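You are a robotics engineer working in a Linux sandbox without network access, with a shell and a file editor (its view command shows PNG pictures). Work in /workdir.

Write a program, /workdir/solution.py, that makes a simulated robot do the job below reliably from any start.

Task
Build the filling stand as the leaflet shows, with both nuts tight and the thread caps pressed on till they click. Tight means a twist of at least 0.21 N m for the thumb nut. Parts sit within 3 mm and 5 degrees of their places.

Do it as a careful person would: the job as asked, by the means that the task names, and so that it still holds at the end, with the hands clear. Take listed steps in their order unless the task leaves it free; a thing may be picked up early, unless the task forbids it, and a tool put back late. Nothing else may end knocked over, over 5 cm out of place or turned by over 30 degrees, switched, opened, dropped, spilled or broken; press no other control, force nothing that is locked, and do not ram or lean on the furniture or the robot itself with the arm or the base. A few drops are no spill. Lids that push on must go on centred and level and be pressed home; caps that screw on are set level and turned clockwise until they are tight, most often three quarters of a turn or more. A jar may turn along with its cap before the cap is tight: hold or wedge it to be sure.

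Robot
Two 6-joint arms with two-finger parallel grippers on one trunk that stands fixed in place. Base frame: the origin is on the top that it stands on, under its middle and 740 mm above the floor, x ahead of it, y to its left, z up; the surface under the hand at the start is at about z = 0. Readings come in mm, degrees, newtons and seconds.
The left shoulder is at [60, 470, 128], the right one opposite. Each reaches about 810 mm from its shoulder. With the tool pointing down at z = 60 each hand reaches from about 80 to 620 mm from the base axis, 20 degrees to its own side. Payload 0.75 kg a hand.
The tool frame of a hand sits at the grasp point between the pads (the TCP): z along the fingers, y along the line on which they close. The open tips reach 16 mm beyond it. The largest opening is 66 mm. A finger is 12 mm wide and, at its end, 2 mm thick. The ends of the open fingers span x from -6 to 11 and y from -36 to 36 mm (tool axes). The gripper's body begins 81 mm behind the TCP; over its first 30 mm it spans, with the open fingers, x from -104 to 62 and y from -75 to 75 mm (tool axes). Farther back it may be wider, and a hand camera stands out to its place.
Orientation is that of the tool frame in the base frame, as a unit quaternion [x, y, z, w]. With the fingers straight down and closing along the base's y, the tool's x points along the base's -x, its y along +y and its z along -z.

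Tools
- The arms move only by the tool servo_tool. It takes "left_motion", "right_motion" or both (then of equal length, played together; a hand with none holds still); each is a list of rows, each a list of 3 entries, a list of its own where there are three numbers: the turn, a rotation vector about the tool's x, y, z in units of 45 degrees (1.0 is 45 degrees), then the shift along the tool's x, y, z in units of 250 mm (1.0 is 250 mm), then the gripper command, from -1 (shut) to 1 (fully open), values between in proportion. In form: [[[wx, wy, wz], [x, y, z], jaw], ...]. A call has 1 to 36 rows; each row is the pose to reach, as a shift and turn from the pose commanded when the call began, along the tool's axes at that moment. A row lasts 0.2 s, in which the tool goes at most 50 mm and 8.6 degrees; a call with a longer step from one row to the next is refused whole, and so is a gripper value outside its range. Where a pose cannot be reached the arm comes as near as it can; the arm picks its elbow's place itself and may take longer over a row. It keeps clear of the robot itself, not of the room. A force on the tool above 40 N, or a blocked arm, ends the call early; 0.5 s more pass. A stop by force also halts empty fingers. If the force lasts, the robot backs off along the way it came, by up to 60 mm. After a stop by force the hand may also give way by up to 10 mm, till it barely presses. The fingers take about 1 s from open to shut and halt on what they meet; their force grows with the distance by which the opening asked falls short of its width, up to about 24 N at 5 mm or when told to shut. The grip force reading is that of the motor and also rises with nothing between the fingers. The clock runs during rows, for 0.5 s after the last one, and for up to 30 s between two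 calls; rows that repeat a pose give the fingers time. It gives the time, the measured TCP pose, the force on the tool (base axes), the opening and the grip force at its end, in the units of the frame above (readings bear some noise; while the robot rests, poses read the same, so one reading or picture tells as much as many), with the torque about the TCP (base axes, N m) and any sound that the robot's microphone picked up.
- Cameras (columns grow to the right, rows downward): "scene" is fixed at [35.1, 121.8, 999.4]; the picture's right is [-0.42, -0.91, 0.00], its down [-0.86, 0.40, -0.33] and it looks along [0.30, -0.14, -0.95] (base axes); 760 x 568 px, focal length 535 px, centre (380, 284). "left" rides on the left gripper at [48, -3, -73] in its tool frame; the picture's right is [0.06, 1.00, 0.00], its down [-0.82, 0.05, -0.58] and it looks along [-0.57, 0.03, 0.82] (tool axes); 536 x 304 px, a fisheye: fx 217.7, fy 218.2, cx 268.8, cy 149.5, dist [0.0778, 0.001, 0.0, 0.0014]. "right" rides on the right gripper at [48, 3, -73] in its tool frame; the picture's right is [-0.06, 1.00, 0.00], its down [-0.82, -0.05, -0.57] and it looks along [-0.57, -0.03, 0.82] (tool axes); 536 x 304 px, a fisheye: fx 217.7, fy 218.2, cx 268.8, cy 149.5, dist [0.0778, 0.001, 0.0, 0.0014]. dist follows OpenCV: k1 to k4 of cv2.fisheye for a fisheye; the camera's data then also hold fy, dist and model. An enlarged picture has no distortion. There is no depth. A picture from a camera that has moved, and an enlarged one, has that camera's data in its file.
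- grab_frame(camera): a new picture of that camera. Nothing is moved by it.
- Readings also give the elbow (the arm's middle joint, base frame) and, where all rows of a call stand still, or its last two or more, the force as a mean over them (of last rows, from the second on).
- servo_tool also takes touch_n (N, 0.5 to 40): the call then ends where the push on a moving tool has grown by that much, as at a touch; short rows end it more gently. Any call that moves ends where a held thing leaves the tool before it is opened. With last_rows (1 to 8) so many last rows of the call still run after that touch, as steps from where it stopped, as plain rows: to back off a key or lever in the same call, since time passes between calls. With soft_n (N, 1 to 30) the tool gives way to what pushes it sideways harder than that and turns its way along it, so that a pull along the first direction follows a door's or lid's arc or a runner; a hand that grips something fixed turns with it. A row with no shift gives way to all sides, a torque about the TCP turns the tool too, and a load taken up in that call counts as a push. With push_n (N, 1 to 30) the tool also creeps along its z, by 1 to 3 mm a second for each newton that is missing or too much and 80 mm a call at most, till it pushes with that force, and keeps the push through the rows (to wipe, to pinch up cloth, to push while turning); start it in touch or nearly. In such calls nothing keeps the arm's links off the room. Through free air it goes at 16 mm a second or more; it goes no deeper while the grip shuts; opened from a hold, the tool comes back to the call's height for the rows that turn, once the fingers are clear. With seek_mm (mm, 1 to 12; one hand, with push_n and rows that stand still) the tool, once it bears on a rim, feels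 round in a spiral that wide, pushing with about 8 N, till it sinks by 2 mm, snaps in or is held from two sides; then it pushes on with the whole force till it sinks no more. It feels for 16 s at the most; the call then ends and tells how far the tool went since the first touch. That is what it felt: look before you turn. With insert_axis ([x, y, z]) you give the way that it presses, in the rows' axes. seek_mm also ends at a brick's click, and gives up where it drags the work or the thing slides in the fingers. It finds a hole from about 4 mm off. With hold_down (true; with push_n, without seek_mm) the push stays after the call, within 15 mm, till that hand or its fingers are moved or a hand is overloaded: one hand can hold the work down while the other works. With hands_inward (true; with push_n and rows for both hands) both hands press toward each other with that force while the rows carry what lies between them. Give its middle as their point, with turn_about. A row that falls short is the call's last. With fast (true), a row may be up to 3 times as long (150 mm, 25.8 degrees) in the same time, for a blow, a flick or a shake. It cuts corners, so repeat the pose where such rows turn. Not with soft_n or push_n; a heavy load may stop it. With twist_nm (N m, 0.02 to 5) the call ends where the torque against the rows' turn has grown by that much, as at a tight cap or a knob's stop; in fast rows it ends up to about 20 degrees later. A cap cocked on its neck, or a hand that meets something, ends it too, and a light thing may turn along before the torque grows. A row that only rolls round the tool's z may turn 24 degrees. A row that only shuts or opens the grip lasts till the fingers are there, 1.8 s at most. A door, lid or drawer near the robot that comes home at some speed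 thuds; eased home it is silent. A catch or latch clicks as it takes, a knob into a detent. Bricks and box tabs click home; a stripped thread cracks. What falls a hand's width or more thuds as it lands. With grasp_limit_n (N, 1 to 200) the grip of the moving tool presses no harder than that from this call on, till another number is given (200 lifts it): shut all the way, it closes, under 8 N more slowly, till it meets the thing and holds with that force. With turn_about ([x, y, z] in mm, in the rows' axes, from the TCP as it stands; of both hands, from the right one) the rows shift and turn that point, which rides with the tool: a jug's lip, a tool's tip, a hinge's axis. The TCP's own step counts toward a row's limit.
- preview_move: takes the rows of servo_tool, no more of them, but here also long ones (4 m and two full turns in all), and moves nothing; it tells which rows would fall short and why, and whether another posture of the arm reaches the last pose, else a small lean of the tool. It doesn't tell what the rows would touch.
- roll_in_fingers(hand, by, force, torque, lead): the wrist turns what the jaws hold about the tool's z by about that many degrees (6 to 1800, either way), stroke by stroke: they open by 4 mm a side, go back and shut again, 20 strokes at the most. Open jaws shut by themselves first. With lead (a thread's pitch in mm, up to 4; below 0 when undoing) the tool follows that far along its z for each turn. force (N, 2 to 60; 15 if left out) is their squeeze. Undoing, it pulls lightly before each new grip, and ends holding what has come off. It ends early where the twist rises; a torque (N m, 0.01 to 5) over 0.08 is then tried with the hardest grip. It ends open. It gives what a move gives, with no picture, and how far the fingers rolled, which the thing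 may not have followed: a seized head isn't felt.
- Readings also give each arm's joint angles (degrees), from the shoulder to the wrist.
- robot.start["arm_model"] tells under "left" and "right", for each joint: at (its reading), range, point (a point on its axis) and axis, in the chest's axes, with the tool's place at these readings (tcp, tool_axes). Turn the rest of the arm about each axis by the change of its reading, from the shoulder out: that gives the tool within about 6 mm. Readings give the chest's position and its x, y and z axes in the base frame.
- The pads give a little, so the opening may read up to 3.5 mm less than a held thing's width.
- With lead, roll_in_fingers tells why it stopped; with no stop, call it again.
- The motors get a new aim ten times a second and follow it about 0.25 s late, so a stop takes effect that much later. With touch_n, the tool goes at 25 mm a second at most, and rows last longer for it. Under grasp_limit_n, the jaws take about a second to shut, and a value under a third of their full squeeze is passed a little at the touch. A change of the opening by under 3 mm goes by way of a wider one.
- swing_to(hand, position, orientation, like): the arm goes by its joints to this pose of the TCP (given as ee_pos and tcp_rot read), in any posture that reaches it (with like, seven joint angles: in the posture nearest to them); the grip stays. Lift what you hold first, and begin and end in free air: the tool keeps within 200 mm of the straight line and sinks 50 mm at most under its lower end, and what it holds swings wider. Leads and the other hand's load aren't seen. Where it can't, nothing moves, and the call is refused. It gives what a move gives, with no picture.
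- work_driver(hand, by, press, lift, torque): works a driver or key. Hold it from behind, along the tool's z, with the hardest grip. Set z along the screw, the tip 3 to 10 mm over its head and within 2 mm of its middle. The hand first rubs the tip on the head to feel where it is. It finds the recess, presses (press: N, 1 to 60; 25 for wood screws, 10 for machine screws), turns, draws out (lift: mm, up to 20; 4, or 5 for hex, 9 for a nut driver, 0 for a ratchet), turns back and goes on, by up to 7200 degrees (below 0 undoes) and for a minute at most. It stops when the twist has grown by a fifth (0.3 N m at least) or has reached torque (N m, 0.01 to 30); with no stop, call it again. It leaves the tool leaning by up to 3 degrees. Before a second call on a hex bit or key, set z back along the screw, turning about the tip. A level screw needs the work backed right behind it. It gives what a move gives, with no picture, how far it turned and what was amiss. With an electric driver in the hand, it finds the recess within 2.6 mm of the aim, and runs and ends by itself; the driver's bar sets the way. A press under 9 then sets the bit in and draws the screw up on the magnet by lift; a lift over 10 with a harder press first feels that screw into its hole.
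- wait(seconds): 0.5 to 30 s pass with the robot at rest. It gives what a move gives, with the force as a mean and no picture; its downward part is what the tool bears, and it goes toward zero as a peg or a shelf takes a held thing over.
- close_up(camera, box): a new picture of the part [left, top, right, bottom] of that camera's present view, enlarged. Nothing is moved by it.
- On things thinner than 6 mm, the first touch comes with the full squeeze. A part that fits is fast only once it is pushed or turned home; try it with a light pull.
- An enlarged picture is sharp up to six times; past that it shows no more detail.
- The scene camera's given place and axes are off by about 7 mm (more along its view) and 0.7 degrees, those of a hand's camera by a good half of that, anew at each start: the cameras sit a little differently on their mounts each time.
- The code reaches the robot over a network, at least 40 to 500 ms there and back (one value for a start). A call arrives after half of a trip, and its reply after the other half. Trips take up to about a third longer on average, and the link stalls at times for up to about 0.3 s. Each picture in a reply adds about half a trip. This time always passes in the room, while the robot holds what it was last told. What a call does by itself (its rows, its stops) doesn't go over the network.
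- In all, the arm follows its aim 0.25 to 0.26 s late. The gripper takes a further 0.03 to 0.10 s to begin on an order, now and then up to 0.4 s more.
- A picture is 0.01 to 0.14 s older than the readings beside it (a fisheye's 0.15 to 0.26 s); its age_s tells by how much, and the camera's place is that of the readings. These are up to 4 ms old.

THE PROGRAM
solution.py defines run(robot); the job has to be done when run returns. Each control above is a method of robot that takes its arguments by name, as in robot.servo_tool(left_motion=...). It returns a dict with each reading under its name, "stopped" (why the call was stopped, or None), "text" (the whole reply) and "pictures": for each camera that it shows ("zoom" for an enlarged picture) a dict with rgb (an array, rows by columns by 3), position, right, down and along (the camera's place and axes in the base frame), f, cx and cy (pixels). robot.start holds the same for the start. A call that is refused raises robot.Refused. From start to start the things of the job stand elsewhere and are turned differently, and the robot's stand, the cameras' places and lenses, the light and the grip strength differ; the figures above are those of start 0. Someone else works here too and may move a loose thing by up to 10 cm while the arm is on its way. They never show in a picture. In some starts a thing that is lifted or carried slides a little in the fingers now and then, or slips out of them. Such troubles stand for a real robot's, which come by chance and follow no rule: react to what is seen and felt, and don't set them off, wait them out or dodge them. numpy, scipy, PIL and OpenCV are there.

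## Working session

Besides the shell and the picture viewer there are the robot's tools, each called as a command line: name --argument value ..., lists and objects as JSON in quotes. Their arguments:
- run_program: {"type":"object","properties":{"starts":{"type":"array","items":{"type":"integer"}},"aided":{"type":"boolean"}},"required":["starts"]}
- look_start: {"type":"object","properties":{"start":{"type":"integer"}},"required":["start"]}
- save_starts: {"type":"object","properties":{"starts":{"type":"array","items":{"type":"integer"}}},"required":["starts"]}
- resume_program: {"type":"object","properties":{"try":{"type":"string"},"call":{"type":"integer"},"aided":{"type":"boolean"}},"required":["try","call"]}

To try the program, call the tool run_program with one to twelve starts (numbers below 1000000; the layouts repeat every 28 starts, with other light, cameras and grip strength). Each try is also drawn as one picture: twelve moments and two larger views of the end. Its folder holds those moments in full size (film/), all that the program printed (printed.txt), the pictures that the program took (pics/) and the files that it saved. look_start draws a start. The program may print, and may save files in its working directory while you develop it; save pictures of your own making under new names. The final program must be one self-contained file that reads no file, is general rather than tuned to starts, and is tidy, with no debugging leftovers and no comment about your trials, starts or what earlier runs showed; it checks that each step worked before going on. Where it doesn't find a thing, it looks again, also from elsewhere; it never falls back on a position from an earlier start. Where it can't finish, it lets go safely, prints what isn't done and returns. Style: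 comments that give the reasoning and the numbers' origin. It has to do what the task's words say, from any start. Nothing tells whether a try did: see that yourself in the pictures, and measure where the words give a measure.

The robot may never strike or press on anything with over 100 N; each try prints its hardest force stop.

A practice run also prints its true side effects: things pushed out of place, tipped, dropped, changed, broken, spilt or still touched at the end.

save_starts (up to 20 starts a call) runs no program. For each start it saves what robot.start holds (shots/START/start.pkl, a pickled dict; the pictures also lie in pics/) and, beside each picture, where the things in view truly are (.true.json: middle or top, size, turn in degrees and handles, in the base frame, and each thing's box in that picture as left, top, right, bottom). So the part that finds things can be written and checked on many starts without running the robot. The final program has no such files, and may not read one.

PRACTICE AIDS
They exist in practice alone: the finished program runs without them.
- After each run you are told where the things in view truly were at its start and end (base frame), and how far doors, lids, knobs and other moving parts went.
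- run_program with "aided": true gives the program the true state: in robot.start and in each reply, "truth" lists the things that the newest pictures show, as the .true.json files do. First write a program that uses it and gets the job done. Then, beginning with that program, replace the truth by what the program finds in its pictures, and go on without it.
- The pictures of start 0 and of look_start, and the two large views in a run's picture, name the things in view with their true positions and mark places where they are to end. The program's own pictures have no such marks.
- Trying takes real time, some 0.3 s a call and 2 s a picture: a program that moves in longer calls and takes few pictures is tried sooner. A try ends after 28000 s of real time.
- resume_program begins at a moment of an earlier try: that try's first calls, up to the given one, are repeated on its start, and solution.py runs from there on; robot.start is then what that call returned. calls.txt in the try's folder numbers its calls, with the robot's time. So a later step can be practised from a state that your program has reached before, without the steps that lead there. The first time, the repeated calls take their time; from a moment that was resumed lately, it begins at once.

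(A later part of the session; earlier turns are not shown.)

```bash
cd /workdir; cat src/f_find.py
```

```text
# ------------------------------------------------------------------------------------- finding

def grid(*ranges):
    return np.stack(np.meshgrid(*[np.arange(*r) for r in ranges], indexing="ij"), -1).reshape(-1, len(ranges))


def blocked(world, view, parts, grown):
    """The pixels that arms and these parts cover."""
    mask = np.zeros(view.size[::-1], np.uint8)
    for T, solid in world.screens(view) + world.solids(parts):
        points = carry(inv(view.T) @ T, solid.points)
        points = points[points[:, 2] > 5]
        if len(points) > 2:
            cv2.fillConvexPoly(mask, cv2.convexHull(np.clip(view.pixels(points), -9999, 9999).astype(np.int32)), 1)
    return cv2.dilate(mask, np.ones((2 * grown + 1,) * 2, np.uint8)) > 0


@functools.cache
def template(shape, azimuth, elevation, samples, lying):
    """Some of the edges that show from a direction, which is given in steps of 20 degrees.
    Seen from the side, a part shows little but its silhouette."""
    eye = shape.heart + turn(2, azimuth * 20 * DEG) @ turn(1, -elevation * 20 * DEG) @ X * 600
    edges = shape.seen_from(eye)
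    for solid in shape.solids if lying else ():
        edges = edges[~solid.hides(2 * edges[:, :3] - eye, eye, -0.8)]
    return edges[np.linspace(0, len(edges) - 1, min(samples, len(edges))).astype(int)].astype(np.float32)


def edge_evidence(views, shape, poses, slack, samples):
    """For each pose, how well the shape's edges show there, as a mean over the views that see
    it (about 1 at best), with `slack` mm of blur. Hopeless poses are dropped along the way."""
    total, count, alive = np.zeros(len(poses)), np.zeros(len(poses)), np.arange(len(poses))
    poses = poses.astype(np.float32)
    for view in views:
        back = inv(view.T).astype(np.float32)
        spots = carry(back, poses[alive, :3, 3])
        near = (spots[:, 2] > 20) & (abs(view.pixels(spots) - view.size / 2) < 0.5 * view.size + 0.2 * view.f).all(1)
        if not near.any():
            continue
        which, T = alive[near], back @ poses[alive[near]]
        eyes = -np.einsum("nij,ni->nj", T[:, :3, :3], T[:, :3, 3]) - shape.heart
        angles = np.c_[np.arctan2(eyes[:, 1], eyes[:, 0]), np.pi / 2 - between(eyes, Z)]
        if not shape.boxes:                     # a round part is turned to face the camera
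            T[:, :3, :3], angles[:, 0] = T[:, :3, :3] @ turn(2, angles[:, 0]), 0
        angles = np.round(angles / (20 * DEG))
        sides = angles @ [100, 1]
        blur, free = max(0.8, slack * view.f / np.median(T[:, 2, 3])), view.free[..., None]
        field = np.dstack([cv2.GaussianBlur(view.field * free, (0, 0), blur) * free * np.float32(np.hypot(1, 0.8 * blur)), free])
        for side in np.unique(sides):
            alike = np.flatnonzero(sides == side)
            edges = template(shape, *angles[alike[0]], samples, poses[:, 2, 2].max() < 0.7)
            for some in np.array_split(alike, 1 + len(alike) // 1500):
                ahead = [T[some, k, :3] @ edges[:, 3:].T for k in range(3)]
                x, y, z = (T[some, k, :3] @ edges[:, :3].T + T[some, k, 3:] for k in range(3))
                x, y = x / z.clip(1), y / z.clip(1)
                u, v = ahead[0] - x * ahead[2], ahead[1] - y * ahead[2]
                found = sample(field, np.dstack([x, y]) * np.float32(view.f) + np.float32(view.centre))
                total[which[some]] += along_edges(found, u, v).mean(1)
                count[which[some]] += found[..., 2].mean(1)
        alive = alive[(count[alive] < 1.5) | (total[alive] > (0.22 - 0.2 / count[alive].clip(1)) * count[alive])]
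    return total / (count + 0.7)


def best_places(views, shape, poses, places, steps, count, samples):
    """Tries all places, then a finer grid round the best ones; gives merits and poses."""
    merit = edge_evidence(views, shape, poses(places), steps[0] / 2, samples)
    near = places[peaks(places, merit, 20, count), None] + grid(*[(-step, 1.1 * step, step / 3) for step in steps])
    if not len(near):
        return []
    near = poses(near.reshape(-1, len(steps))).reshape(len(near), -1, 4, 4)
    merit = edge_evidence(views, shape, near.reshape(-1, 4, 4), 1.5, 2 * samples).reshape(len(near), -1)
    return sorted(((m.max(), T[m.argmax()]) for m, T in zip(merit, near)), key=lambda found: -found[0])


def peaks(places, merit, apart, count):
    """Indices of the best places that lie this far apart."""
    merit, found = merit.copy(), []
    while len(found) < count and merit.max(initial=0) > 0:
        found.append(merit.argmax())
        merit[norm(places[:, :2] - places[found[-1], :2], axis=1) < apart] = 0
    return found


def looks(views, shape, T):
    """A round part's brightness against the table around it, its chroma and its hue."""
    _, z0, r1, z1 = shape.widest
    inner = carry(T, np.vstack([circle(0.7 * r1, z1), circle(0.5 * r1, (z0 + z1) / 2)]))
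    outer = circle(max(shape.reach, shape.height / 3) + 14, 0, count=24) + inner.mean(0) * [1, 1, 0]
    found = []
    for view in views:
        uvs = [view.project(points) for points in (inner, outer)]
        uvs = [uv[view.inside(uv) & (sample(view.free, uv) > 0.5)] for uv in uvs]
        if len(uvs[0]) > 20 and len(uvs[1]) > 5:
            own, ground = (np.median(sample(view.lab, uv), 0) for uv in uvs)
            found.append([own[0] / ground[0], *own[1:]])
    brightness, a, b = np.median(found, 0) if found else [np.nan] * 3
    return brightness, np.hypot(a, b), np.arctan2(b, a)


# The loose parts in the order in which they are looked for, the plainest first, so that their
# edges are out of the way for the faint ones. How many there are, their brightness against the
# table, whether they are coloured, and the least edge evidence, about 2/3 of what they show.
LOOSE = {"funnel": (3, (0.2, 1.3), True, 0.6), "lid": (3, (0.4, 1.4), True, 0.6),
         "spacer": (2, (0, 0.48), False, 0.45), "strainer": (3, (0.6, 1.5), False, 0.52),
         "cap": (2, (1.1, 2.5), False, 0.5), "nut": (2, (0.33, 1.05), False, 0.5),
         "bottle": (3, (0.65, 1.35), False, 0.36)}
VIVID = 20                  # chroma: the table shows up to 12, the coloured parts 28 and more
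# A part that has fallen over: its axis' angle from upright, the height of its origin, and the least
# evidence. Any block as wide passes for a clear bottle's body, and reaches 0.4 with that.
LYING = {"funnel": (65 * DEG, 4.6, 0.35), "bottle": (90 * DEG, 24.0, 0.54), "spacer": (90 * DEG, 9.0, 0.35)}
TABLE = (20, 700), (-570, 420)
# Parts stand level on the table, a funnel in its rack 2 mm higher; one that lies may rest on something.
STANDING, FALLEN = spread(2, 0.7, 0.3), spread(3, 2, 3)


def resting(kind, places):
    """Poses for rows of x, y (standing) or of x, y and heading (lying, with its middle at x, y)."""
    spots = np.c_[places[:, :2], np.zeros(len(places))]
    if places.shape[1] == 2:
        return pose(spots)
    angle, height, _ = LYING[kind]
    R = turn(2, places[:, 2]) @ turn(1, angle)
    return pose(spots - R[..., 2] * [1, 1, 0] * SHAPES[kind].height / 2 + height * Z, R)


def mask_known(world, views, grounds=("leaflet",)):
    """Marks in each view what is still free to show an unknown part, and what is bare table.
    The grounds are left free, as they are what shows behind parts that lie on or against them."""
    table = grid((*TABLE[0], 20), (*TABLE[1], 20), (0, 1, 1))
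    covering = [p for p in world.placed() if not p.shape.clear and p.kind not in grounds]
    for view in views:
        view.T = world.camera(view, world.x)
        view.free = np.float32(~blocked(world, view, covering, 2))
        if view.bare is None:
            uv = view.project(table)
            uv = uv[sample(view.free, uv) > 0.5]
            tint = view.lab[..., 1:] / (view.lab[..., :1] + 16)      # the same in light and shadow
            view.bare = np.zeros(view.size[::-1], bool)
            if len(uv) > 10:
                ground, light = np.median(sample(tint, uv), 0), np.median(sample(view.lab, uv)[:, 0])
                view.bare = (norm(tint - ground, axis=2) < 0.055) & (abs(view.lab[..., 0] / light - 1) < 0.45)


def votes(views, points, mask):
    """In how many views the mask holds at each point, and how many see that point at all."""
    found = np.zeros((len(points), 2))
    for view in views:
        found += sample(np.dstack([view.free * mask(view), view.free]), view.project(points))
    return found.T


def other_than_table(coloured):
    return lambda view: ~view.bare & ((norm(view.lab[..., 1:], axis=2) > VIVID) == coloured)


def candidates(world, views, kind):
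    """Poses and hues that look like a part of this kind: standing ones first, the best first."""
    shape, (_, (dark, bright), coloured, least) = SHAPES[kind], LOOSE[kind]
    likely = (lambda view: view.bare) if shape.clear else other_than_table(coloured)
    poses = functools.partial(resting, kind)
    for steps in [(4.0, 4.0)] + [(7.0, 7.0, 15 * DEG)] * (kind in LYING):
        mask_known(world, views)
        places = grid(*[(*span, step) for span, step in zip((*TABLE, (0, 2 * np.pi)), steps)])
        hearts = carry(poses(places), shape.heart[None])[:, 0]
        yes, seen = votes(views, hearts, likely)
        keep = np.flatnonzero(yes > 0.3 + 0.35 * seen)
        for merit, T in best_places(views, shape, poses, places[keep[world.vacant(hearts[keep])]], steps, 15, 32):
            brightness, chroma, hue = looks(views, shape, T)
            if (merit > (least if len(steps) == 2 else LYING[kind][2]) and dark < brightness < bright and (chroma > VIVID) == coloured
                    and world.vacant(carry(T, (shape.skin + shape.heart) / 2)).all()):
                yield T, hue


def try_poses(world, views, part, poses, doubt, holder=None):
    """Places a part at the best of these poses, as fitted in the six pictures that show it largest;
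    a later pose has to be clearly better. True poses show over half of their edges (a bottle 0.4),
    poses where there is nothing a third at the most."""
    x, P, to_beat = world.x, world.P, 0.34 if part.shape.clear else 0.45
    best = x, P, None
    for T in poses:
        world.x, world.P = x.copy(), P.copy()
        world.put(part, T, doubt, holder)
        heart = carry(world.where(part), part.shape.heart[None])
        near = sorted((v for v in views if world.visible(v, heart, but=[part])[0]), key=lambda v: norm(v.T[:3, 3] - heart) / v.f)
        shares = np.array([world.fit(view, [part])[0] for view in near[:6]])
        if np.isfinite(shares).any() and np.nanmedian(shares) > to_beat:
            best, to_beat = (world.x, world.P, T), np.nanmedian(shares) + 0.04
    world.x, world.P, part.T = best
    return part.T is not None


def find_loose(world, views, kind):
    """Places those parts of this kind that the world has lost or not found yet."""
    alike = [part for part in world.parts if part.kind == kind]
    for T, hue in candidates(world, views, kind) if any(part.T is None for part in alike) else ():
        # Red and orange lie 20 degrees of hue apart.
        fitting = [part for part in alike if part.hue is not None and abs(hue - part.hue) < 10 * DEG]
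        missing = [part for part in fitting or alike if part.T is None and (fitting or part.hue is None)]
        if missing and try_poses(world, views, missing[0], [T], STANDING if T[2, 2] > 0.9 else FALLEN):
            if LOOSE[kind][2] and missing[0].hue is None:
                missing[0].hue = hue
            if all(part.T is not None for part in alike):
                return


def flat_poses(world, views, kind, region, askew):
    """Where the base, tray, rail or leaflet may be. All lie across in front of the robot, within
    `askew` degrees; the rail rests on blocks or on the table, and the leaflet leans back."""
    places = grid((*region[0], 6), (*region[1], 10), ((-90 - askew) * DEG, (-89 + askew) * DEG, 3 * DEG))
    for height, lean in {"rail": [(14, 0), (0, 0)], "leaflet": [(0, 29.5 * DEG)]}.get(kind, [(0, 0)]):
        mask_known(world, views)
        poses = lambda g: pose(np.c_[g[:, :2], np.full(len(g), height)], turn(2, g[:, 2]) @ turn(0, -lean))
        found = best_places(views, SHAPES[kind], poses, places, (6.0, 10.0, 3 * DEG), 8, 80)
        if found and found[0][0] > 0.25:
            yield found[0][1]


def random_landings(world, views, part):
    """Poses in which a part may have come to rest after a drop: its lowest point is within 40 mm of the table."""
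    shape, dice = part.shape, world.dice
    spots = part.fell[:3, 3] * [1, 1, 0] + grid((-160, 160, 5), (-160, 160, 5), (4, 70, 5))
    if shape.boxes:                             # too long to roll or tumble, it only tilts
        spots, turns = spots[norm(spots[:, :2] - part.fell[:2, 3], axis=1) < 80], np.array([20, 3, 8]) * DEG
    else:
        yes, seen = votes(views, spots, other_than_table(part.hue is not None))
        spots, turns = spots[yes > 0.3 + 0.6 * seen], 10
    spots = spots[world.vacant(spots)]
    spots = np.resize(spots, (min(300 * len(spots), 80000), 3))
    R = part.fell[:3, :3] @ Rotation.from_rotvec(dice.normal(size=(len(spots) + 1, 3)) * turns).as_matrix()[1:]
    return pose(spots + dice.uniform(-2.5, 2.5, spots.shape), R) @ pose(-shape.heart)


def fallen_poses(world, views, part):
    """Where a part that has dropped may be. It may lie any way up and on other things, so many
    random poses are tried, and the best ones each climb on ever sharper edges."""
    shape, about = part.shape, pose(part.shape.heart)
    mask_known(world, views, ("leaflet", "base"))
    squares = ((shape.skin - shape.heart) ** 2).mean(0)
    steps = 1 / np.r_[1, 1, 1, np.sqrt(squares.sum() - squares)]        # each moves the skin by about a millimetre

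    def merits(poses, slack):
        lowest = (poses[:, 2, :3].astype(np.float32) @ shape.skin.T.astype(np.float32)).min(1) + poses[:, 2, 3]
        resting, merit = (lowest > -1.5 - slack / 2) & (lowest < 40), np.zeros(len(poses))
        if resting.any():
            merit[resting] = edge_evidence(views, shape, poses[resting], slack, 64 if shape.boxes else 40)
        return merit

    poses = random_landings(world, views, part)
    merit = merits(poses, 4)
    for slack, count in ((4, 300), (3, 200), (2.5, 120), (2, 60), (1.5, 30), (1, 20), (1, 12)) if len(poses) else ():
        parents = poses[np.argsort(-merit)[:count], None]
        twists = world.dice.normal(size=(len(parents) * 40, 6)) * 0.6 * slack * steps
        twists[::40] = 0
        broods = parents @ about @ from_twist(twists).reshape(-1, 40, 4, 4) @ inv(about)
        merit = merits(broods.reshape(-1, 4, 4), slack).reshape(-1, 40)
        poses, merit = broods[np.arange(len(broods)), merit.argmax(1)], merit.max(1)
    return [T for T in poses[np.argsort(-merit)] if world.vacant(carry(T, (shape.skin + shape.heart) / 2)).all()][:3]


def colours_on_leaflet(world, views, leaflet):
    """The hues of the three discs in the panel "from above" (bottom right), from left to right."""
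    mask_known(world, views)
    sheet = np.stack(np.meshgrid(np.arange(105.0, 210), [0.0], np.arange(10.0, 85), indexing="ij"), -1)[:, 0]
    for view in views:
        uv = view.project(carry(world.where(leaflet), sheet))
        ab = sample(view.lab, uv)[..., 1:]
        vivid = cv2.morphologyEx(np.uint8(norm(ab, axis=2) > VIVID), cv2.MORPH_OPEN, np.ones((3, 3), np.uint8)) > 0
        across = np.flatnonzero(vivid.any(1))
        if (sample(view.free, uv) > 0.5).mean() > 0.95 and len(across) > 40:
            thirds = [np.median(ab[rows][vivid[rows]], 0) for rows in np.array_split(across, 3)]
            return [np.arctan2(b, a) for a, b in thirds]
    return None


class Clutter:
    """Other things on the table. A cell of space is filled if several pictures show something
    unknown there, hardly any shows the table behind it, and the cell below is filled too.
    That errs on the large side."""

    CORNER, COUNTS, CELL = np.array([0.0, -600, 15]), (76, 116, 15), 10.0

    def __init__(self, world, views):
        mask_known(world, views)
        strange, seen = votes(views, self.CORNER + self.CELL * grid(*[(0, n, 1) for n in self.COUNTS]), lambda view: ~view.bare)
        filled = np.logical_and.accumulate(((strange > 2.5) & (strange > 0.87 * seen)).reshape(self.COUNTS), axis=2)
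        self.distances = np.float32(self.CELL * (ndimage.distance_transform_edt(~filled) - 0.5))

    def distance(self, points):
        index = np.moveaxis((points - self.CORNER) / self.CELL, -1, 0)
        above = np.maximum(index[2] - self.COUNTS[2] + 1, 0) * self.CELL
        return np.hypot(ndimage.map_coordinates(self.distances, index, order=1, mode="nearest").clip(0), above)
```

```bash
cd /workdir; cat src/h_hands.py
```

```text
# -------------------------------------------------------------------------------------- skills

SEEN, ABSENT = 0.3, 0.2             # the share of its edges that a part shows where it is, and where it isn't
# How far a part may have slid in the fingers, been pushed on the table, or missed its seat.
SLID, PUSHED, MISSED = spread(3, 4, 6, 3), spread(4, 0, 0, 2), spread(4, 6, 7, 2)
# How a part lies in the fingers just after the grasp. Reflections in a clear part pass for its edges
# at any small tilt, so there the grasp is trusted, and the picture tells only how far it has slid down.
GRASPED, GRASPED_CLEAR = np.array([1, 0.4, 0.8, 0.7 * DEG, 1.5 * DEG, 0.7 * DEG]), np.array([1, 0.4, 4, 0.4 * DEG, 0.4 * DEG, 0])
SNUG = spread(0.5, 0.2, 0.1, 0.15)  # the play in a seat
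PITCH, RUN_DOWN = 1.25, 7.7         # of a nut's thread; a nut slides freely down to this height
TIGHT = 0.37                        # N m: the 0.21 asked, 0.07 of friction in the reading, and a margin
STIFFNESS = 0.018 / DEG             # N m by which the twist grows as the wrist turns against a seated nut


class Hands:
    """Looking, taking a part, fitting it and making it fast, with checks at every turn."""

    def __init__(self, robot):
        self.robot = robot
        self.arms = [Arm(robot, "right"), Arm(robot, "left")]
        self.world = World(self.arms, robot.start)
        self.whole = View(robot.start["pictures"]["scene"])

    # Looking.

    def snap(self, arm, box):
        camera = arm.side if arm else "scene"
        return self.world.view(self.robot.close_up(camera=camera, box=[int(v) for v in box])["pictures"]["zoom"], arm)

    def look(self, arm, part):
        """A picture from the hand, some 75 degrees wide, centred on the part's row."""
        camera = self.world.tool(arm) @ self.world.mounts[arm]
        x, y, z = carry(inv(camera) @ self.world.where(part), part.shape.heart[None])[0]
        lens = self.robot.start["pictures"][arm.side]
        row = np.clip(lens["cy"] + lens["f"] * np.arctan2(y, z), 20, 284)
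        return self.snap(arm, [118, row - 20, 418, row + 20])

    def overlook(self, points, margin):
        """A picture from the scene camera, enlarged to these points and so many pixels round them."""
        uv, size = self.whole.project(points), self.whole.size
        return self.snap(None, [*np.clip(uv.min(0) - margin, 0, size - 40), *np.clip(uv.max(0) + margin, 40, size)])

    def inspect(self, arm, part, doubt, from_above=False):
        """Fits a part to new pictures, after the stand if it is on it or about to be.
        Gives the share of the part that showed; a stand that doesn't show where it was is a Trouble."""
        world = self.world
        stand = [p for p in world.stand() if part.holder and p is not part and not p.shape.clear]
        fit = lambda view: [world.refit(view, stand, PUSHED, SEEN) if stand else 0, world.refit(view, [part], doubt, SEEN)]
        shares = fit(self.look(arm, part))
        if from_above or shares[1] < SEEN or 0 < shares[0] < SEEN:
            shares = np.maximum(shares, fit(self.overlook(carry(world.where(part), part.shape.skin), 25)))
        if 0 < shares[0] < SEEN:
            stand[0].sure = False
            raise Trouble("the stand is not where it was")
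        return shares[1]

    # Moving.

    def expect(self, arm, stopped):
        """After a move: a held part must still fill the fingers, and nothing must have stopped the arm."""
        part = arm.load
        if part and part.kind == "cap" and arm.heard and ("snap" in arm.heard or "click" in arm.heard):
            part.fast = True
        elif part and arm.width < arm.held - 4:
            arm.load = part.holder = part.T = None
            raise Trouble(f"the {part.kind} has slipped out of the fingers")
        if stopped:
            raise Trouble(f"the {arm.side} arm was stopped: {stopped}")

    def move(self, arm, path, step=36.0):
        if not np.isfinite(path).all():
            raise Trouble(f"that is out of the {arm.side} arm's reach")
        self.expect(arm, arm.follow(path, step))

    def drive(self, arm, T):
        goal = self.world.posture(arm, T)
        self.move(arm, route(self.world, arm, goal) if np.isfinite(goal).all() else goal)

    def park(self, arm):
        """Ahead of its own foot, the arm is out of the other one's way and of the scene camera's."""
        T = pose([230, 530 * arm.out, 330], pointing_down(10 * DEG * arm.out))
        if norm((self.world.tool(arm) - T)[:3, 3]) > 30:
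            self.drive(arm, T)

    def travel(self, arm, T):
        for other in self.arms:
            if other is not arm:
                self.park(other)
        self.drive(arm, T)

    def slide(self, arm, T, step=12.0):
        """Moves the tool in a straight line."""
        here = self.world.tool(arm)
        twist = to_twist(inv(here) @ T)
        shares = np.linspace(0, 1, 2 + int(norm(twist[:3]) / 20))[1:]
        self.move(arm, self.world.posture(arm, here @ from_twist(np.outer(shares, twist))), step)

    def lift(self, arm, height, step=16.0):
        self.move(arm, climb(arm, arm.q)[1:1 + int(np.ceil(height / 20))], step=step)

    def settle(self, arm, point, target, within, heights, heading=None):
        """Brings a point of the tool over a target: within so many mm, between two heights.
        Shoulder and elbow stick and then jump by millimetres, so the wrist does the fine work.
        If the heights leave a gap, the point will sink on the arc that the shoulder alone gives.
        `heading` is a direction on the tool and the one it is to have; it counts at 100 mm."""
        for tries in range(16):
            T, J = self.world.tool(arm), arm.jacobian(self.world.true_joints(arm, arm.q), point)
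            miss, change = target - carry(T, point[None])[0], np.zeros(6)
            # If it takes long, the fingertips may be resting on something, so the heights creep up.
            low, high = np.add(heights, 0.3 * max(tries - 4, 0))
            rise = 0.0 if low < -miss[2] < high else miss[2] + (low + high) / 2
            miss -= J[1, :3] / J[1, 2] * (miss[2] if heights[0] > 0 else rise)
            miss[2] = np.cross(T[:3, :3] @ heading[0], heading[1])[2] if heading else 0
            off = norm(miss * [1, 1, 100])
            if not rise and off < within * (1 + tries / 10):
                return
            # A straight wrist can't steer both ways; then the swivel, and at last the elbow, helps.
            pair = next((p for p in ([3, 4], [0, 4]) if norm(J[p, :2], -2) > 90), [0, 2])
            joints = pair + [5] * bool(heading)
            change[joints] = np.linalg.lstsq(J[joints][:, [0, 1, 5][:len(joints)]].T, miss[:len(joints)], rcond=None)[0]
            change = change.clip(-1.5 * DEG, 1.5 * DEG)
            change[1] = np.clip(bool(rise) * (rise - change @ J[:, 2]) / J[1, 2], -1.5 * DEG, 1.5 * DEG)
            self.expect(arm, arm.nudge(change))
        if off > within + 4 or abs(rise) > 8:
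            raise Trouble(f"the {arm.side} hand does not get to where it should")

    def sink(self, arm, point, height, pushes=4):
        """Lowers a point of the tool to a height by the shoulder alone. Where it lands on something,
        each further push is about 2 N harder, from some 4 N on. Gives what is left of the way."""
        left = lambda: carry(self.world.tool(arm), point[None])[0, 2] - height
        idle, lever = 0, -arm.jacobian(arm.q, point)[1, 2]
        arm.aim_big_joints_at_rest()
        while left() > 0 and idle < pushes and not (arm.load and arm.load.fast):
            before, shoulder = left(), arm.q[1]
            self.expect(arm, arm.nudge(np.eye(6)[1] * (min(before, 2) + idle + 0.5) / lever, free=False))
            idle = idle + 1 if min(before - left(), (arm.q[1] - shoulder) * lever) < 0.3 else 0
        return left()

    def press(self, arm, force, **options):
        """Has the robot push straight down for two seconds, however the tool leans."""
        arm.send([arm.aim] * 10, push_n=force, insert_axis=(-self.world.tool(arm)[2, :3]).tolist(), **options)
        self.expect(arm, None)

    # Handling.

    def pick(self, plan):
        world, arm, part, handling = self.world, plan.arm, plan.part, HANDLING[plan.part.kind]
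        grip, width = handling.grips[plan.grip], handling.widths[plan.grip]
        grasp = lambda: world.where(part) @ handling.spins[plan.pick_spin] @ grip
        arm.opening = open_for(width)
        part.tried.append(grasp())
        self.travel(arm, raised(grasp(), HOVER))
        world.unsettle(part, spread(1, 0, 0))
        if self.inspect(arm, part, PUSHED) < SEEN:
            part.sure = False
            raise Trouble(f"the {part.kind} is not where it was")
        self.slide(arm, raised(grasp(), 1.5))
        self.settle(arm, PAD, carry(grasp(), PAD[None])[0], 1.0, (-2, 2))
        held = inv(world.tool(arm)) @ grasp() @ inv(grip)
        self.expect(arm, arm.grip(0, grasp_limit_n=handling.squeeze))
        # The pads give by up to 3.5 mm.
        if not -4.5 < arm.width - width < 2:
            met, part.sure = arm.width, False
            arm.grip(open_for(width))
            raise Trouble(f"the fingers met {met:.0f} mm instead of the {part.kind}")
        # The fingers centre it between them; along them it stays where it was.
        pads = carry(grip, PAD[None])
        held[1, 3] -= carry(held, pads)[0, 1]
        height = max(HOVER, handling.clear + 14) if part.holder else HOVER
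        part.origin = part.origin if part.holder else world.where(part)
        doubt = GRASPED_CLEAR if part.shape.clear else GRASPED * [1, 1, 1, 1, 1, bool(part.shape.boxes)]
        world.put(part, held, doubt, arm, pads[0])
        arm.load, arm.held, part.seated = part, arm.width, False
        self.lift(arm, height)

    def place(self, plan):
        """Fits the held part into its seat and lets go; it is let go only when it is down.
        A clear part gets one go only, since a miss tilts it in the fingers, which no picture tells."""
        world, arm, part, seat, handling = self.world, plan.arm, plan.part, plan.seat, HANDLING[plan.part.kind]
        seated = lambda: seat_pose(world, seat) @ handling.spins[plan.place_spin]
        over = lambda height: raised(seated(), height) @ inv(world.on_holder(part))
        top = handling.clear + 14 if seat.holder else HOVER
        part.tried.append(over(0))
        self.travel(arm, over(top))
        for attempt in range(1 if part.shape.clear else 4):
            if seat.holder and seat.holder.kind == "funnel":
                world.unsettle(seat.holder, spread(0.7, 0, 0.4))            # it has play in the rail
            slid = spread(0, 4, 0) if part.shape.clear else SLID
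            if self.inspect(arm, part, slid, from_above=attempt > 0 or bool(part.shape.boxes)) < SEEN and seat.holder:
                raise Trouble(f"the {part.kind} doesn't show in the fingers")
            if self.insert(plan, seated(), over, feeling=attempt > 1):
                return self.release(plan)
            self.slide(arm, over(top))
            world.unsettle(part, SLID / 4 * (not part.shape.clear))
            world.unsettle(world.stand()[0], PUSHED / 4)
        raise Trouble(f"the {part.kind} does not go in")

    def insert(self, plan, seated, over, feeling):
        """One go at bringing the part down to the pose `seated`; tells whether it may be let go."""
        world, arm, part, holder, handling = self.world, plan.arm, plan.part, plan.seat.holder, HANDLING[plan.part.kind]
        entry, foot = (handling.entry, handling.foot) if holder else (0, 0)
        nose, floor, part.fast = world.on_holder(part)[:3, 3], seated[2, 3], False
        heading = (world.on_holder(part)[:3, 0], seated[:3, 0]) if part.shape.boxes else None
        height = lambda: world.where(part)[2, 3] - floor
        entered = lambda: height() < max(entry - 2.8, 2) or part.fast
        self.slide(arm, over(entry + foot + 6))
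        self.settle(arm, nose, raised(seated, entry)[:3, 3], 0.4 if holder else 1.5, (foot + 2, foot + 7), heading)
        self.sink(arm, nose, floor + (handling.inside if holder else 0.5))
        if not holder:
            return True
        # Feeling round would tilt a funnel, which is loose in the rail.
        if feeling and not entered() and holder.kind != "funnel":
            self.press(arm, 4, seek_mm=4)
        # A nut slides down by its own weight; pushed on, it would tip in the fingertips and jam.
        if part.kind == "nut" or not entered():
            return entered()
        if part.kind == "cap":
            for force in (10, 20):
                if not part.fast:
                    self.press(arm, force)
            return part.fast or height() < 2.5
        if height() > 12:
            self.slide(arm, over(3.0), step=8.0)
        elif handling.loose and height() < 7:
            self.settle(arm, nose, seated[:3, 3], 0.7, (0.1, 8))
        # If it is well in and stops short, it has slid in the fingers or binds, and drops home when let go.
        return self.sink(arm, nose, floor + 0.3) < np.clip(0.45 * entry, 2.5, 12) or part.shape.clear

    def release(self, plan):
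        """Opens the fingers, draws back, and looks whether the part sits as the task asks."""
        world, arm, part, seat = self.world, plan.arm, plan.part, plan.seat
        arm.load, above = None, (inv(seat_pose(world, seat)) @ world.where(part))[2, 3]
        doubt = spread(0.7, 0.5, 0.6, 0.3 * bool(part.shape.boxes)) if seat.holder else STANDING
        world.put(part, seat.T, doubt, seat.holder)
        part.sure = False
        self.expect(arm, arm.grip(open_for(HANDLING[part.kind].widths[plan.grip])))
        self.lift(arm, HOVER)
        shown = self.inspect(arm, part, MISSED, from_above=bool(part.shape.boxes))
        if shown < SEEN and above > 5:
            world.put(part, raised(seat.T, above), doubt, seat.holder)
            shown = self.inspect(arm, part, MISSED)
        part.sure, off = shown >= SEEN, inv(seat.T) @ world.on_holder(part)
        if not seat.holder or 0 < shown < ABSENT:
            return
        if part.kind == "nut":                   # anywhere on its stud will do, as turning takes it down
            part.seated = norm(off[:2, 3]) < 3
        else:
            # A clear part is placed less exactly by a picture; but if it isn't down, it is 13 mm up.
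            near = norm(off[:3, 3]) < (7 if part.shape.clear else 3)
            part.seated = part.fast if part.kind == "cap" else near and between(off[:3, 2], Z) < 4 * DEG
            if part.seated and part.kind != "funnel":    # the seat holds it more exactly than the picture tells
                world.put(part, seat.T, SNUG, seat.holder)

    def tighten(self, nut, home):
        """Runs a nut down to its seat at height `home`, stroke by stroke. A stop on torque comes so
        late that it would drag the stand round. So the wrist turns swiftly only while the nut is
        surely free, 2.2 mm or more over its seat by the pictures, and feels its way from there."""
        world = self.world
        arm, lean, first, last = plan_strokes(world, nut)
        start = lambda: over_nut(world, arm, nut, lean, [first])[0]
        middle = lambda: carry(world.where(nut), NUT_GRIP * Z[None])[0]
        arm.opening, reckoned, lead = open_for(28), RUN_DOWN, PITCH / (2 * np.pi)
        # At full stretch the hand can rise only on the shoulder's arc.
        self.travel(arm, world.tool(arm, start() - 2.5 * DEG * np.eye(6)[1]))
        for _ in range(int(1.5 * RUN_DOWN / lead / (last - first)) + 5):
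            world.unsettle(nut, spread(0, 1.5, 0))
            if self.inspect(arm, nut, MISSED) < SEEN:
                nut.sure = False
                raise Trouble("the nut is not on its stud")
            height = world.on_holder(nut)[2, 3] - home
            window = (-2.5 - np.clip(height - 1, 0, 3), 2.5)
            if norm(carry(world.tool(arm), PAD[None] * Z)[0] - middle()) > 10:
                self.move(arm, [start()], 12.0)
            self.settle(arm, PAD * Z, middle(), 0.7, window)
            self.expect(arm, arm.grip(0, grasp_limit_n=200))
            free = min(first + (min(height, reckoned + 0.5) - 2.2) / lead, last)
            if arm.width > 22:
                # Until the thread has caught, the hand presses down; then it just follows more easily.
                stopped = arm.roll(max(free, arm.q[5]), 8 * DEG, 1.2 if height > RUN_DOWN - 1 else 0.5, twist_nm=0.08)
                nut.fast = bool(stopped or free < last) and self.wrench(arm, last) and height < 4
            reckoned = height - (arm.q[5] - first) * lead
            arm.opening = open_for(28)
            self.expect(arm, arm.roll(arm.q[5], DEG))
            if nut.fast:
                world.put(nut, pose(nut.T[:3, 3] * [1, 1, 0] + home * Z), SNUG, nut.holder)
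                return self.lift(arm, HOVER)
            self.settle(arm, PAD * Z, middle(), 2.5, (window[0], 6))
            self.expect(arm, arm.roll(first, 20 * DEG))
        raise Trouble("the nut does not get tight")

    def wrench(self, arm, last):
        """Turns on by steps, each of which could not quite bring the twist to TIGHT, until the
        nut bears that twist or the stroke ends. Once the twist rises, the stroke may go 30 degrees farther."""
        twists = [0.1]
        while arm.width > 22 and len(twists) < 45 and arm.q[5] < last + 30 * DEG * (twists[-1] > TIGHT / 2):
            step = np.clip(0.75 * (TIGHT - twists[-1]) / STIFFNESS, 2 * DEG, 14 * DEG)
            if arm.send(arm.aim + np.outer([0.5, 1, 1], step * np.eye(6)[5])):
                break
            twists.append(arm.twist)
            # A weak grip may slip a little below the mark.
            if np.mean(twists[-2:]) > TIGHT or (len(twists) > 6 and np.mean(twists[-6:]) > TIGHT - 0.06):
                return True
        return False
```

```bash
cd /workdir; cat src/g_plan.py
```

```text
# ------------------------------------------------------------------------------------ planning

PAD = np.array([3.0, 0, 11])        # the middle of a fingertip's pad, in tool axes
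HOVER = 45.0                        # above a grasp: the fingers clear the part, the camera sees it
HIT = 1000.0                        # the cost of a posture that touches something
RELAY = 10.0                        # from this cost of a plan on, a stop on the way is looked for
# The mast in the middle and the arms' feet.
FIXTURES = [Solid(np.vstack([circle(r, 0), circle(r, z)]) + y * Y)
            for y, r, z in ((0, 24, 700), (0, 55, 70), (470, 110, 30), (-470, 110, 30), (470, 70, 170), (-470, 70, 170))]


class Handling:
    """How a kind of part is held and fitted. A grip is the height of the fingertips on the part,
    its width there, and the tool's leans about the line on which the fingers close (degrees);
    the first grip is preferred. Over its seat, the part is free at the height `clear`, the fit gets
    close at `entry`, and it is surely in at `inside`; a narrow `foot` reaches below the entry.
    A `loose` part has so much play in its seat that it has to be centred there."""

    def __init__(self, grips, clear, entry, inside, foot=0, step=15, squeeze=200, loose=False):
        self.clear, self.entry, self.inside, self.foot, self.squeeze, self.loose = clear, entry, inside, foot, squeeze, loose
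        tips, self.widths, leans = np.array([(z, w, lean * DEG) for z, w, leans in grips for lean in leans]).T
        middles = np.outer(tips + 6.5 * abs(np.sin(leans)) + 5 * np.cos(leans), Z)
        self.grips = pose(middles, pointing_down(0.0, leans)) @ pose(-PAD)
        self.spins = pose(R=turn(2, np.arange(0, 360, step) * DEG))
        self.dislike = 3.0 * (tips != tips[0])


# Thin walls crack at about 30 N, so bottles and funnels get half of that. A bottle is looked at
# well above its pocket, as the pocket's rim behind it would be taken for its bottom.
HANDLING = {
    "tray": Handling([(5, 59, range(-20, 21, 5))], 24, 22, 18, step=180),
    "rail": Handling([(-3, 40, range(-20, 21, 5)), (1.5, 40, range(-20, 21, 5))], 38, 38, 34, step=180),
    "bottle": Handling([(139, 26, range(-20, 51, 10)), (92, 49, range(60, 101, 10))], 55, 13.5, 5, foot=4.5, squeeze=15, loose=True),
    "spacer": Handling([(32, 18, range(-30, 61, 10))], 88, 88, 84),
    "nut": Handling([(6, 28, range(-30, 41, 10))], 22, 22, 15),
    "cap": Handling([(3, 16, range(-30, 41, 10))], 10, 10, 6),
    "funnel": Handling([(60, 56, range(-20, 91, 10))], 31, 10, 5, squeeze=15, loose=True),
    "strainer": Handling([(8, 11.4, range(-20, 31, 10))], 20, 20, 16),
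    "lid": Handling([(13.5, 14.4, range(-20, 51, 10))], 6.5, 6.5, 2.5),
}
Seat = collections.namedtuple("Seat", "holder T takers")
Plan = collections.namedtuple("Plan", "cost urgency part arm grip pick_spin seat place_spin")


class Room:
    """What an arm has to keep away from; `alone` if the other arm will be parked by then."""

    def __init__(self, world, arm, but=(), alone=True):
        self.world, self.arm = world, arm
        solids = world.solids([p for p in world.placed() if p not in but and p.holder is not arm])
        solids += [(pose(), solid) for solid in FIXTURES]
        solids += [solid for other in world.arms if other is not arm and not alone for solid in world.arm_solids(other)]
        self.solids = [(inv(T), solid, carry(T, solid.points).min(0), carry(T, solid.points).max(0)) for T, solid in solids]

    def cost(self, q, width, wanted, load=None):
        """Per posture, a cost that grows as gaps fall under the wanted one. `load` are the
        points of a held part, in tool axes."""
        world, arm = self.world, self.arm
        points, radii = arm_balls(arm, world.true_joints(arm, q), width)
        # The robot keeps the hand some 15 mm off its own upper arm, and would stop short.
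        upper = inv(pose(arm.shoulder, turn(2, q[:, 0]) @ turn(1, q[:, 1])))
        folded = (UPPER_ARM_SOLID.distance(carry(upper, points[:, :-6])) - radii[:-6]).min(1) < 25
        points = carry(world.foot(arm), points)
        if load is not None:
            points, radii = np.hstack([points, carry(world.tool(arm, q), load)]), np.r_[radii, np.zeros(len(load))]
        flat, sizes = points.reshape(-1, 3), np.tile(radii, len(q))
        gaps, columns, reach = flat[:, 2] - sizes, flat.T.copy(), sizes + wanted
        for back, solid, low, high in self.solids:
            near = np.flatnonzero((columns[1] > low[1] - reach) & (columns[1] < high[1] + reach) & (columns[2] < high[2] + reach))
            near = near[(columns[0, near] > low[0] - reach[near]) & (columns[0, near] < high[0] + reach[near])]
            if len(near):
                gaps[near] = np.minimum(gaps[near], solid.distance(carry(back, flat[near])) - sizes[near])
        lack, clutter = ((1 - g.reshape(len(q), -1) / wanted).clip(0, 1.5) ** 2 for g in (gaps, world.from_clutter(flat) - sizes))
        return 3 * lack.max(1) + 0.3 * lack.sum(1) + 0.15 * clutter.sum(1) + HIT * (folded | (gaps.reshape(len(q), -1).min(1) < 0))


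def open_for(width):
    return min(width + 14, WIDEST)


def awkwardness(q):
    """The wrist aims finely only while it is well bent, and a stretched elbow steers badly."""
    cost = (np.maximum(45 - q[..., 4] / DEG, 0) / 15) ** 2 + (np.maximum(36 - q[..., 2] / DEG, 0) / 10) ** 2
    cost += (np.maximum(abs(q[..., 3]) / DEG - 30, 0) / 50) ** 2 + (q[..., 5] / (170 * DEG)) ** 2
    return np.nan_to_num(cost + 3.0 * (np.minimum(q - LOWEST, HIGHEST - q) < 4 * DEG).any(-1))


def climb(arm, q):
    """Postures from q on, each 20 mm higher, as straight up as the arm's reach allows."""
    postures, weights = [q], np.repeat([1, 250.0], 3)
    start = arm.tool(q)
    for height in np.arange(20.0, max(460 - start[2, 3], 70), 20):
        for _ in range(2):
            T, J = arm.tool(q), arm.jacobian(q) * weights
            miss = np.r_[start[:3, 3] + height * Z - T[:3, 3], to_twist(start @ inv(T))[3:]] * weights
            J[2] *= q[2] > LOWEST[2] + 4 * DEG
            q = np.clip(q + np.linalg.solve(J @ J.T + 200 * np.eye(6), J @ miss), LOWEST, HIGHEST)
        postures.append(q)
    return np.array(postures)


class Grasps:
    """For each grip and spin, what speaks against an arm taking or leaving a part so at pose T.
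    Lean and posture count double where the part has to be fitted."""

    def __init__(self, world, arm, part, T, holder, fitting):
        self.handling = handling = HANDLING[part.kind]
        # A funnel's solid is filled, but the fingers do fit into it.
        self.room = Room(world, arm, [part] + [holder] * (part.kind == "strainer"))
        top = max(HOVER, handling.clear + 14) if holder else HOVER
        tools, lifts = T @ handling.spins @ handling.grips[:, None], np.linspace(0, top, 2 + int(top / 40))
        self.q = q = world.posture(arm, raised(tools[:, :, None], lifts))
        able = (abs(np.diff(q, axis=2)) < 35 * DEG).all((2, 3))
        costs = np.full(able.shape, np.inf)
        for width in np.unique(handling.widths):
            some = able & (handling.widths == width)[:, None]
            if some.any():
                costs[some] = self.room.cost(q[some].reshape(-1, 6), open_for(width), 10.0).reshape(-1, len(lifts)).max(1)
        costs += (awkwardness(q).max(2) + (between(-tools[..., :3, 2], Z) / (25 * DEG)) ** 2) * (1.0 if fitting else 0.5)
        costs += (tools[..., 2, 1] / 0.2) ** 2 + handling.dislike[:, None]      # the fingers should close on the level
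        for earlier in part.tried:                         # what has failed once is better tried another way
            change = inv(earlier) @ tools
            costs += 4 * np.exp(-(norm(change[..., :3, 3], axis=-1) / 30) ** 2 - 4 * (3 - np.trace(change[..., :3, :3], axis1=2, axis2=3)))
        self.costs, self.climbed = np.where(costs < HIT, costs, np.inf), set()

    def try_way_out(self, grip, spin):
        """Adds the cost of the way up from there, which takes too long to work out for all.
        Tells whether that was new."""
        if (grip, spin) in self.climbed:
            return False
        self.climbed.add((grip, spin))
        cost = self.room.cost(climb(self.room.arm, self.q[grip, spin, -1]), open_for(self.handling.widths[grip]), 15.0).max()
        self.costs[grip, spin] += cost if cost < HIT else np.inf
        return True


def seat_pose(world, seat):
    return world.where(seat.holder) @ seat.T if seat.holder else seat.T


def takings(world, part):
    return [Grasps(world, arm, part, world.where(part), part.holder, False) for arm in world.arms]


def leavings(world, part, seat):
    return [Grasps(world, arm, part, seat_pose(world, seat), seat.holder, seat.holder is not None) for arm in world.arms]


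def join(part, picks, seat, places):
    """The best plan from the grasps at both ends. The grip is kept, while a part may spin freely.
    Hard seats are urgent, as room gets short; a part that is hard to take may get easier."""
    while True:
        totals = np.array([pick.costs.min(1) + place.costs.min(1) for pick, place in zip(picks, places)])
        side, grip = np.unravel_index(totals.argmin(), totals.shape)
        pick, place = picks[side], places[side]
        spins, cost = (pick.costs[grip].argmin(), place.costs[grip].argmin()), totals.min()
        if np.isinf(cost) or not (pick.try_way_out(grip, spins[0]) | place.try_way_out(grip, spins[1])):
            urgency = 2 * place.costs[grip].min() - cost if cost < RELAY else HIT
            return Plan(cost, urgency, part, pick.room.arm, grip, spins[0], seat, spins[1])


def free_spots(world, part, near, count):
    """Seats on bare table with room for the hand, those that are nearest to all given points first."""
    spots = grid((100, 481, 20), (-440, 301, 20), (20, 21, 1))
    solids = world.solids([p for p in world.placed() if p is not part]) + [(pose(), solid) for solid in FIXTURES]
    room = np.min([solid.distance(carry(inv(T), spots)) for T, solid in solids] + [world.from_clutter(spots)], 0) - part.shape.widest[2]
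    merit = (room > 25) * (2000 - norm(spots[:, None] - near, axis=2).max(1) + 2 * np.minimum(room, 70))
    return [Seat(None, pose(spots[i] * [1, 1, 0]), [part]) for i in peaks(spots, merit, 55, count)]


def relay(world, direct, others):
    """The direct plan, or the first leg by way of a stop where the other arm or another grip
    takes over. A funnel stands badly on its spout, so it rather stops in another one's hole."""
    part, plans = direct.part, [direct]
    picks, places = takings(world, part), leavings(world, part, direct.seat)
    spots = free_spots(world, part, np.array([arm.shoulder for arm in world.arms]), 8)
    for stop in spots + others * (part.kind == "funnel"):
        there = leavings(world, part, stop)
        first, second = join(part, picks, stop, there), join(part, there, direct.seat, places)
        toll = 20 if part.kind == "funnel" and stop.holder is None else 3
        plans.append(first._replace(cost=first.cost + second.cost + toll))
    return min(plans, key=lambda plan: plan.cost)


def occupant(world, seat):
    there = [p for p in world.placed() if p.kind == seat.takers[0].kind and p.holder is seat.holder]
    return next((p for p in there if norm((p.T - seat.T)[:2, 3]) < 10), None)


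def choose(world, seats):
    """Shares out the parts that are left among the open seats, and plans the most urgent move."""
    parts = [p for p in world.placed() if any(p in seat.takers for seat in seats) and not (p.seated and len(seats[0].takers) > 1)]
    picks = {part: takings(world, part) for part in parts}
    plans = {(part, i): join(part, picks[part], seat, leavings(world, part, seat))
             for part in parts for i, seat in enumerate(seats) if part in seat.takers}
    shares = [[plans[pair] for pair in zip(order, itertools.count()) if pair in plans] for order in itertools.permutations(parts)]
    share = min(shares, key=lambda share: sum(min(plan.cost, 3 * RELAY) - HIT for plan in share))
    for plan in sorted(share, key=lambda plan: -plan.urgency):
        if occupant(world, plan.seat) in (None, plan.part):
            if plan.cost > RELAY and not plan.part.shape.boxes:
                plan = relay(world, plan, [s for s in seats if s is not plan.seat and not occupant(world, s)])
            if np.isfinite(plan.cost):
                return plan
    raise Trouble(f"no hand finds a way to bring a {seats[0].takers[0].kind} to its place")


NUT_GRIP = 13.5                     # the pads' middle on a nut; lower down the fingertips would meet the rail


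def over_nut(world, arm, nut, lean, rolls):
    """Postures round a nut that differ in the wrist's roll alone."""
    middle = carry(world.where(nut), NUT_GRIP * Z[None])[0]
    outward = np.arctan2(*(middle - arm.shoulder)[1::-1])
    q = world.posture(arm, pose(middle, pointing_down(outward, lean)) @ pose(-PAD * Z))
    return np.c_[np.tile(q[:5], (len(rolls), 1)), rolls]


def plan_strokes(world, nut):
    """The arm, its lean and the first and last roll of a long clockwise stroke. The tool leans
    only as far as the reach demands, since the pads then have to slide up and down on the nut."""
    rolls, options = np.arange(-160, 131, 10) * DEG, []
    for arm, lean in itertools.product(world.arms, np.arange(16) * DEG):
        q = over_nut(world, arm, nut, lean, rolls)
        if np.isfinite(q).all() and q[0, 2] > LOWEST[2] + 4 * DEG:
            runs, count = ndimage.label(Room(world, arm, [nut]).cost(q, open_for(28), 4.0) < 2)
            for stroke in (rolls[runs == run + 1] for run in range(count)):
                cost = lean / (2 * DEG) + 90 / len(stroke) + max(32 - q[0, 2] / DEG, 0) / 8
                options += [(cost, arm, lean, stroke[0], stroke[-1])] * (len(stroke) > 5)
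    if not options:
        raise Trouble("no hand has room to turn the nut")
    return min(options, key=lambda option: option[0])[1:]


def route(world, arm, goal):
    """Joint waypoints to the goal: up, across and down, no higher than it takes to keep 25 mm off."""
    room, load = Room(world, arm, alone=False), arm.load and carry(world.on_holder(arm.load), arm.load.shape.skin)
    cost = lambda q: room.cost(q, max(arm.width, arm.opening), 25.0, load)
    up, down = climb(arm, arm.q), climb(arm, goal)
    # Straight up is the way out even where it grazes something.
    up_costs, down_costs = (np.cumsum(np.r_[0, np.minimum(cost(q)[1:], HIT / 10) + 0.1]) for q in (up, down))
    best, best_cost = None, HIT
    for i, j in sorted(itertools.product(range(0, len(up), 2), range(0, len(down), 2)), key=lambda ij: up_costs[ij[0]] + down_costs[ij[1]]):
        if up_costs[i] + down_costs[j] >= best_cost:
            break
        # A joint that swings the whole arm moves the hand by up to 10 mm a degree.
        count = 2 + int((abs(up[i] - down[j]) / DEG * [10, 8, 6, 3, 3, 2]).max() / 18)
        total = up_costs[i] + down_costs[j] + cost(np.linspace(up[i], down[j], count)[1:]).sum()
        if total < best_cost:
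            best, best_cost = np.vstack([up[1:i + 1], down[j::-1]]), total
    if best is None:
        raise Trouble(f"the {arm.side} arm finds no free way")
    return best
```

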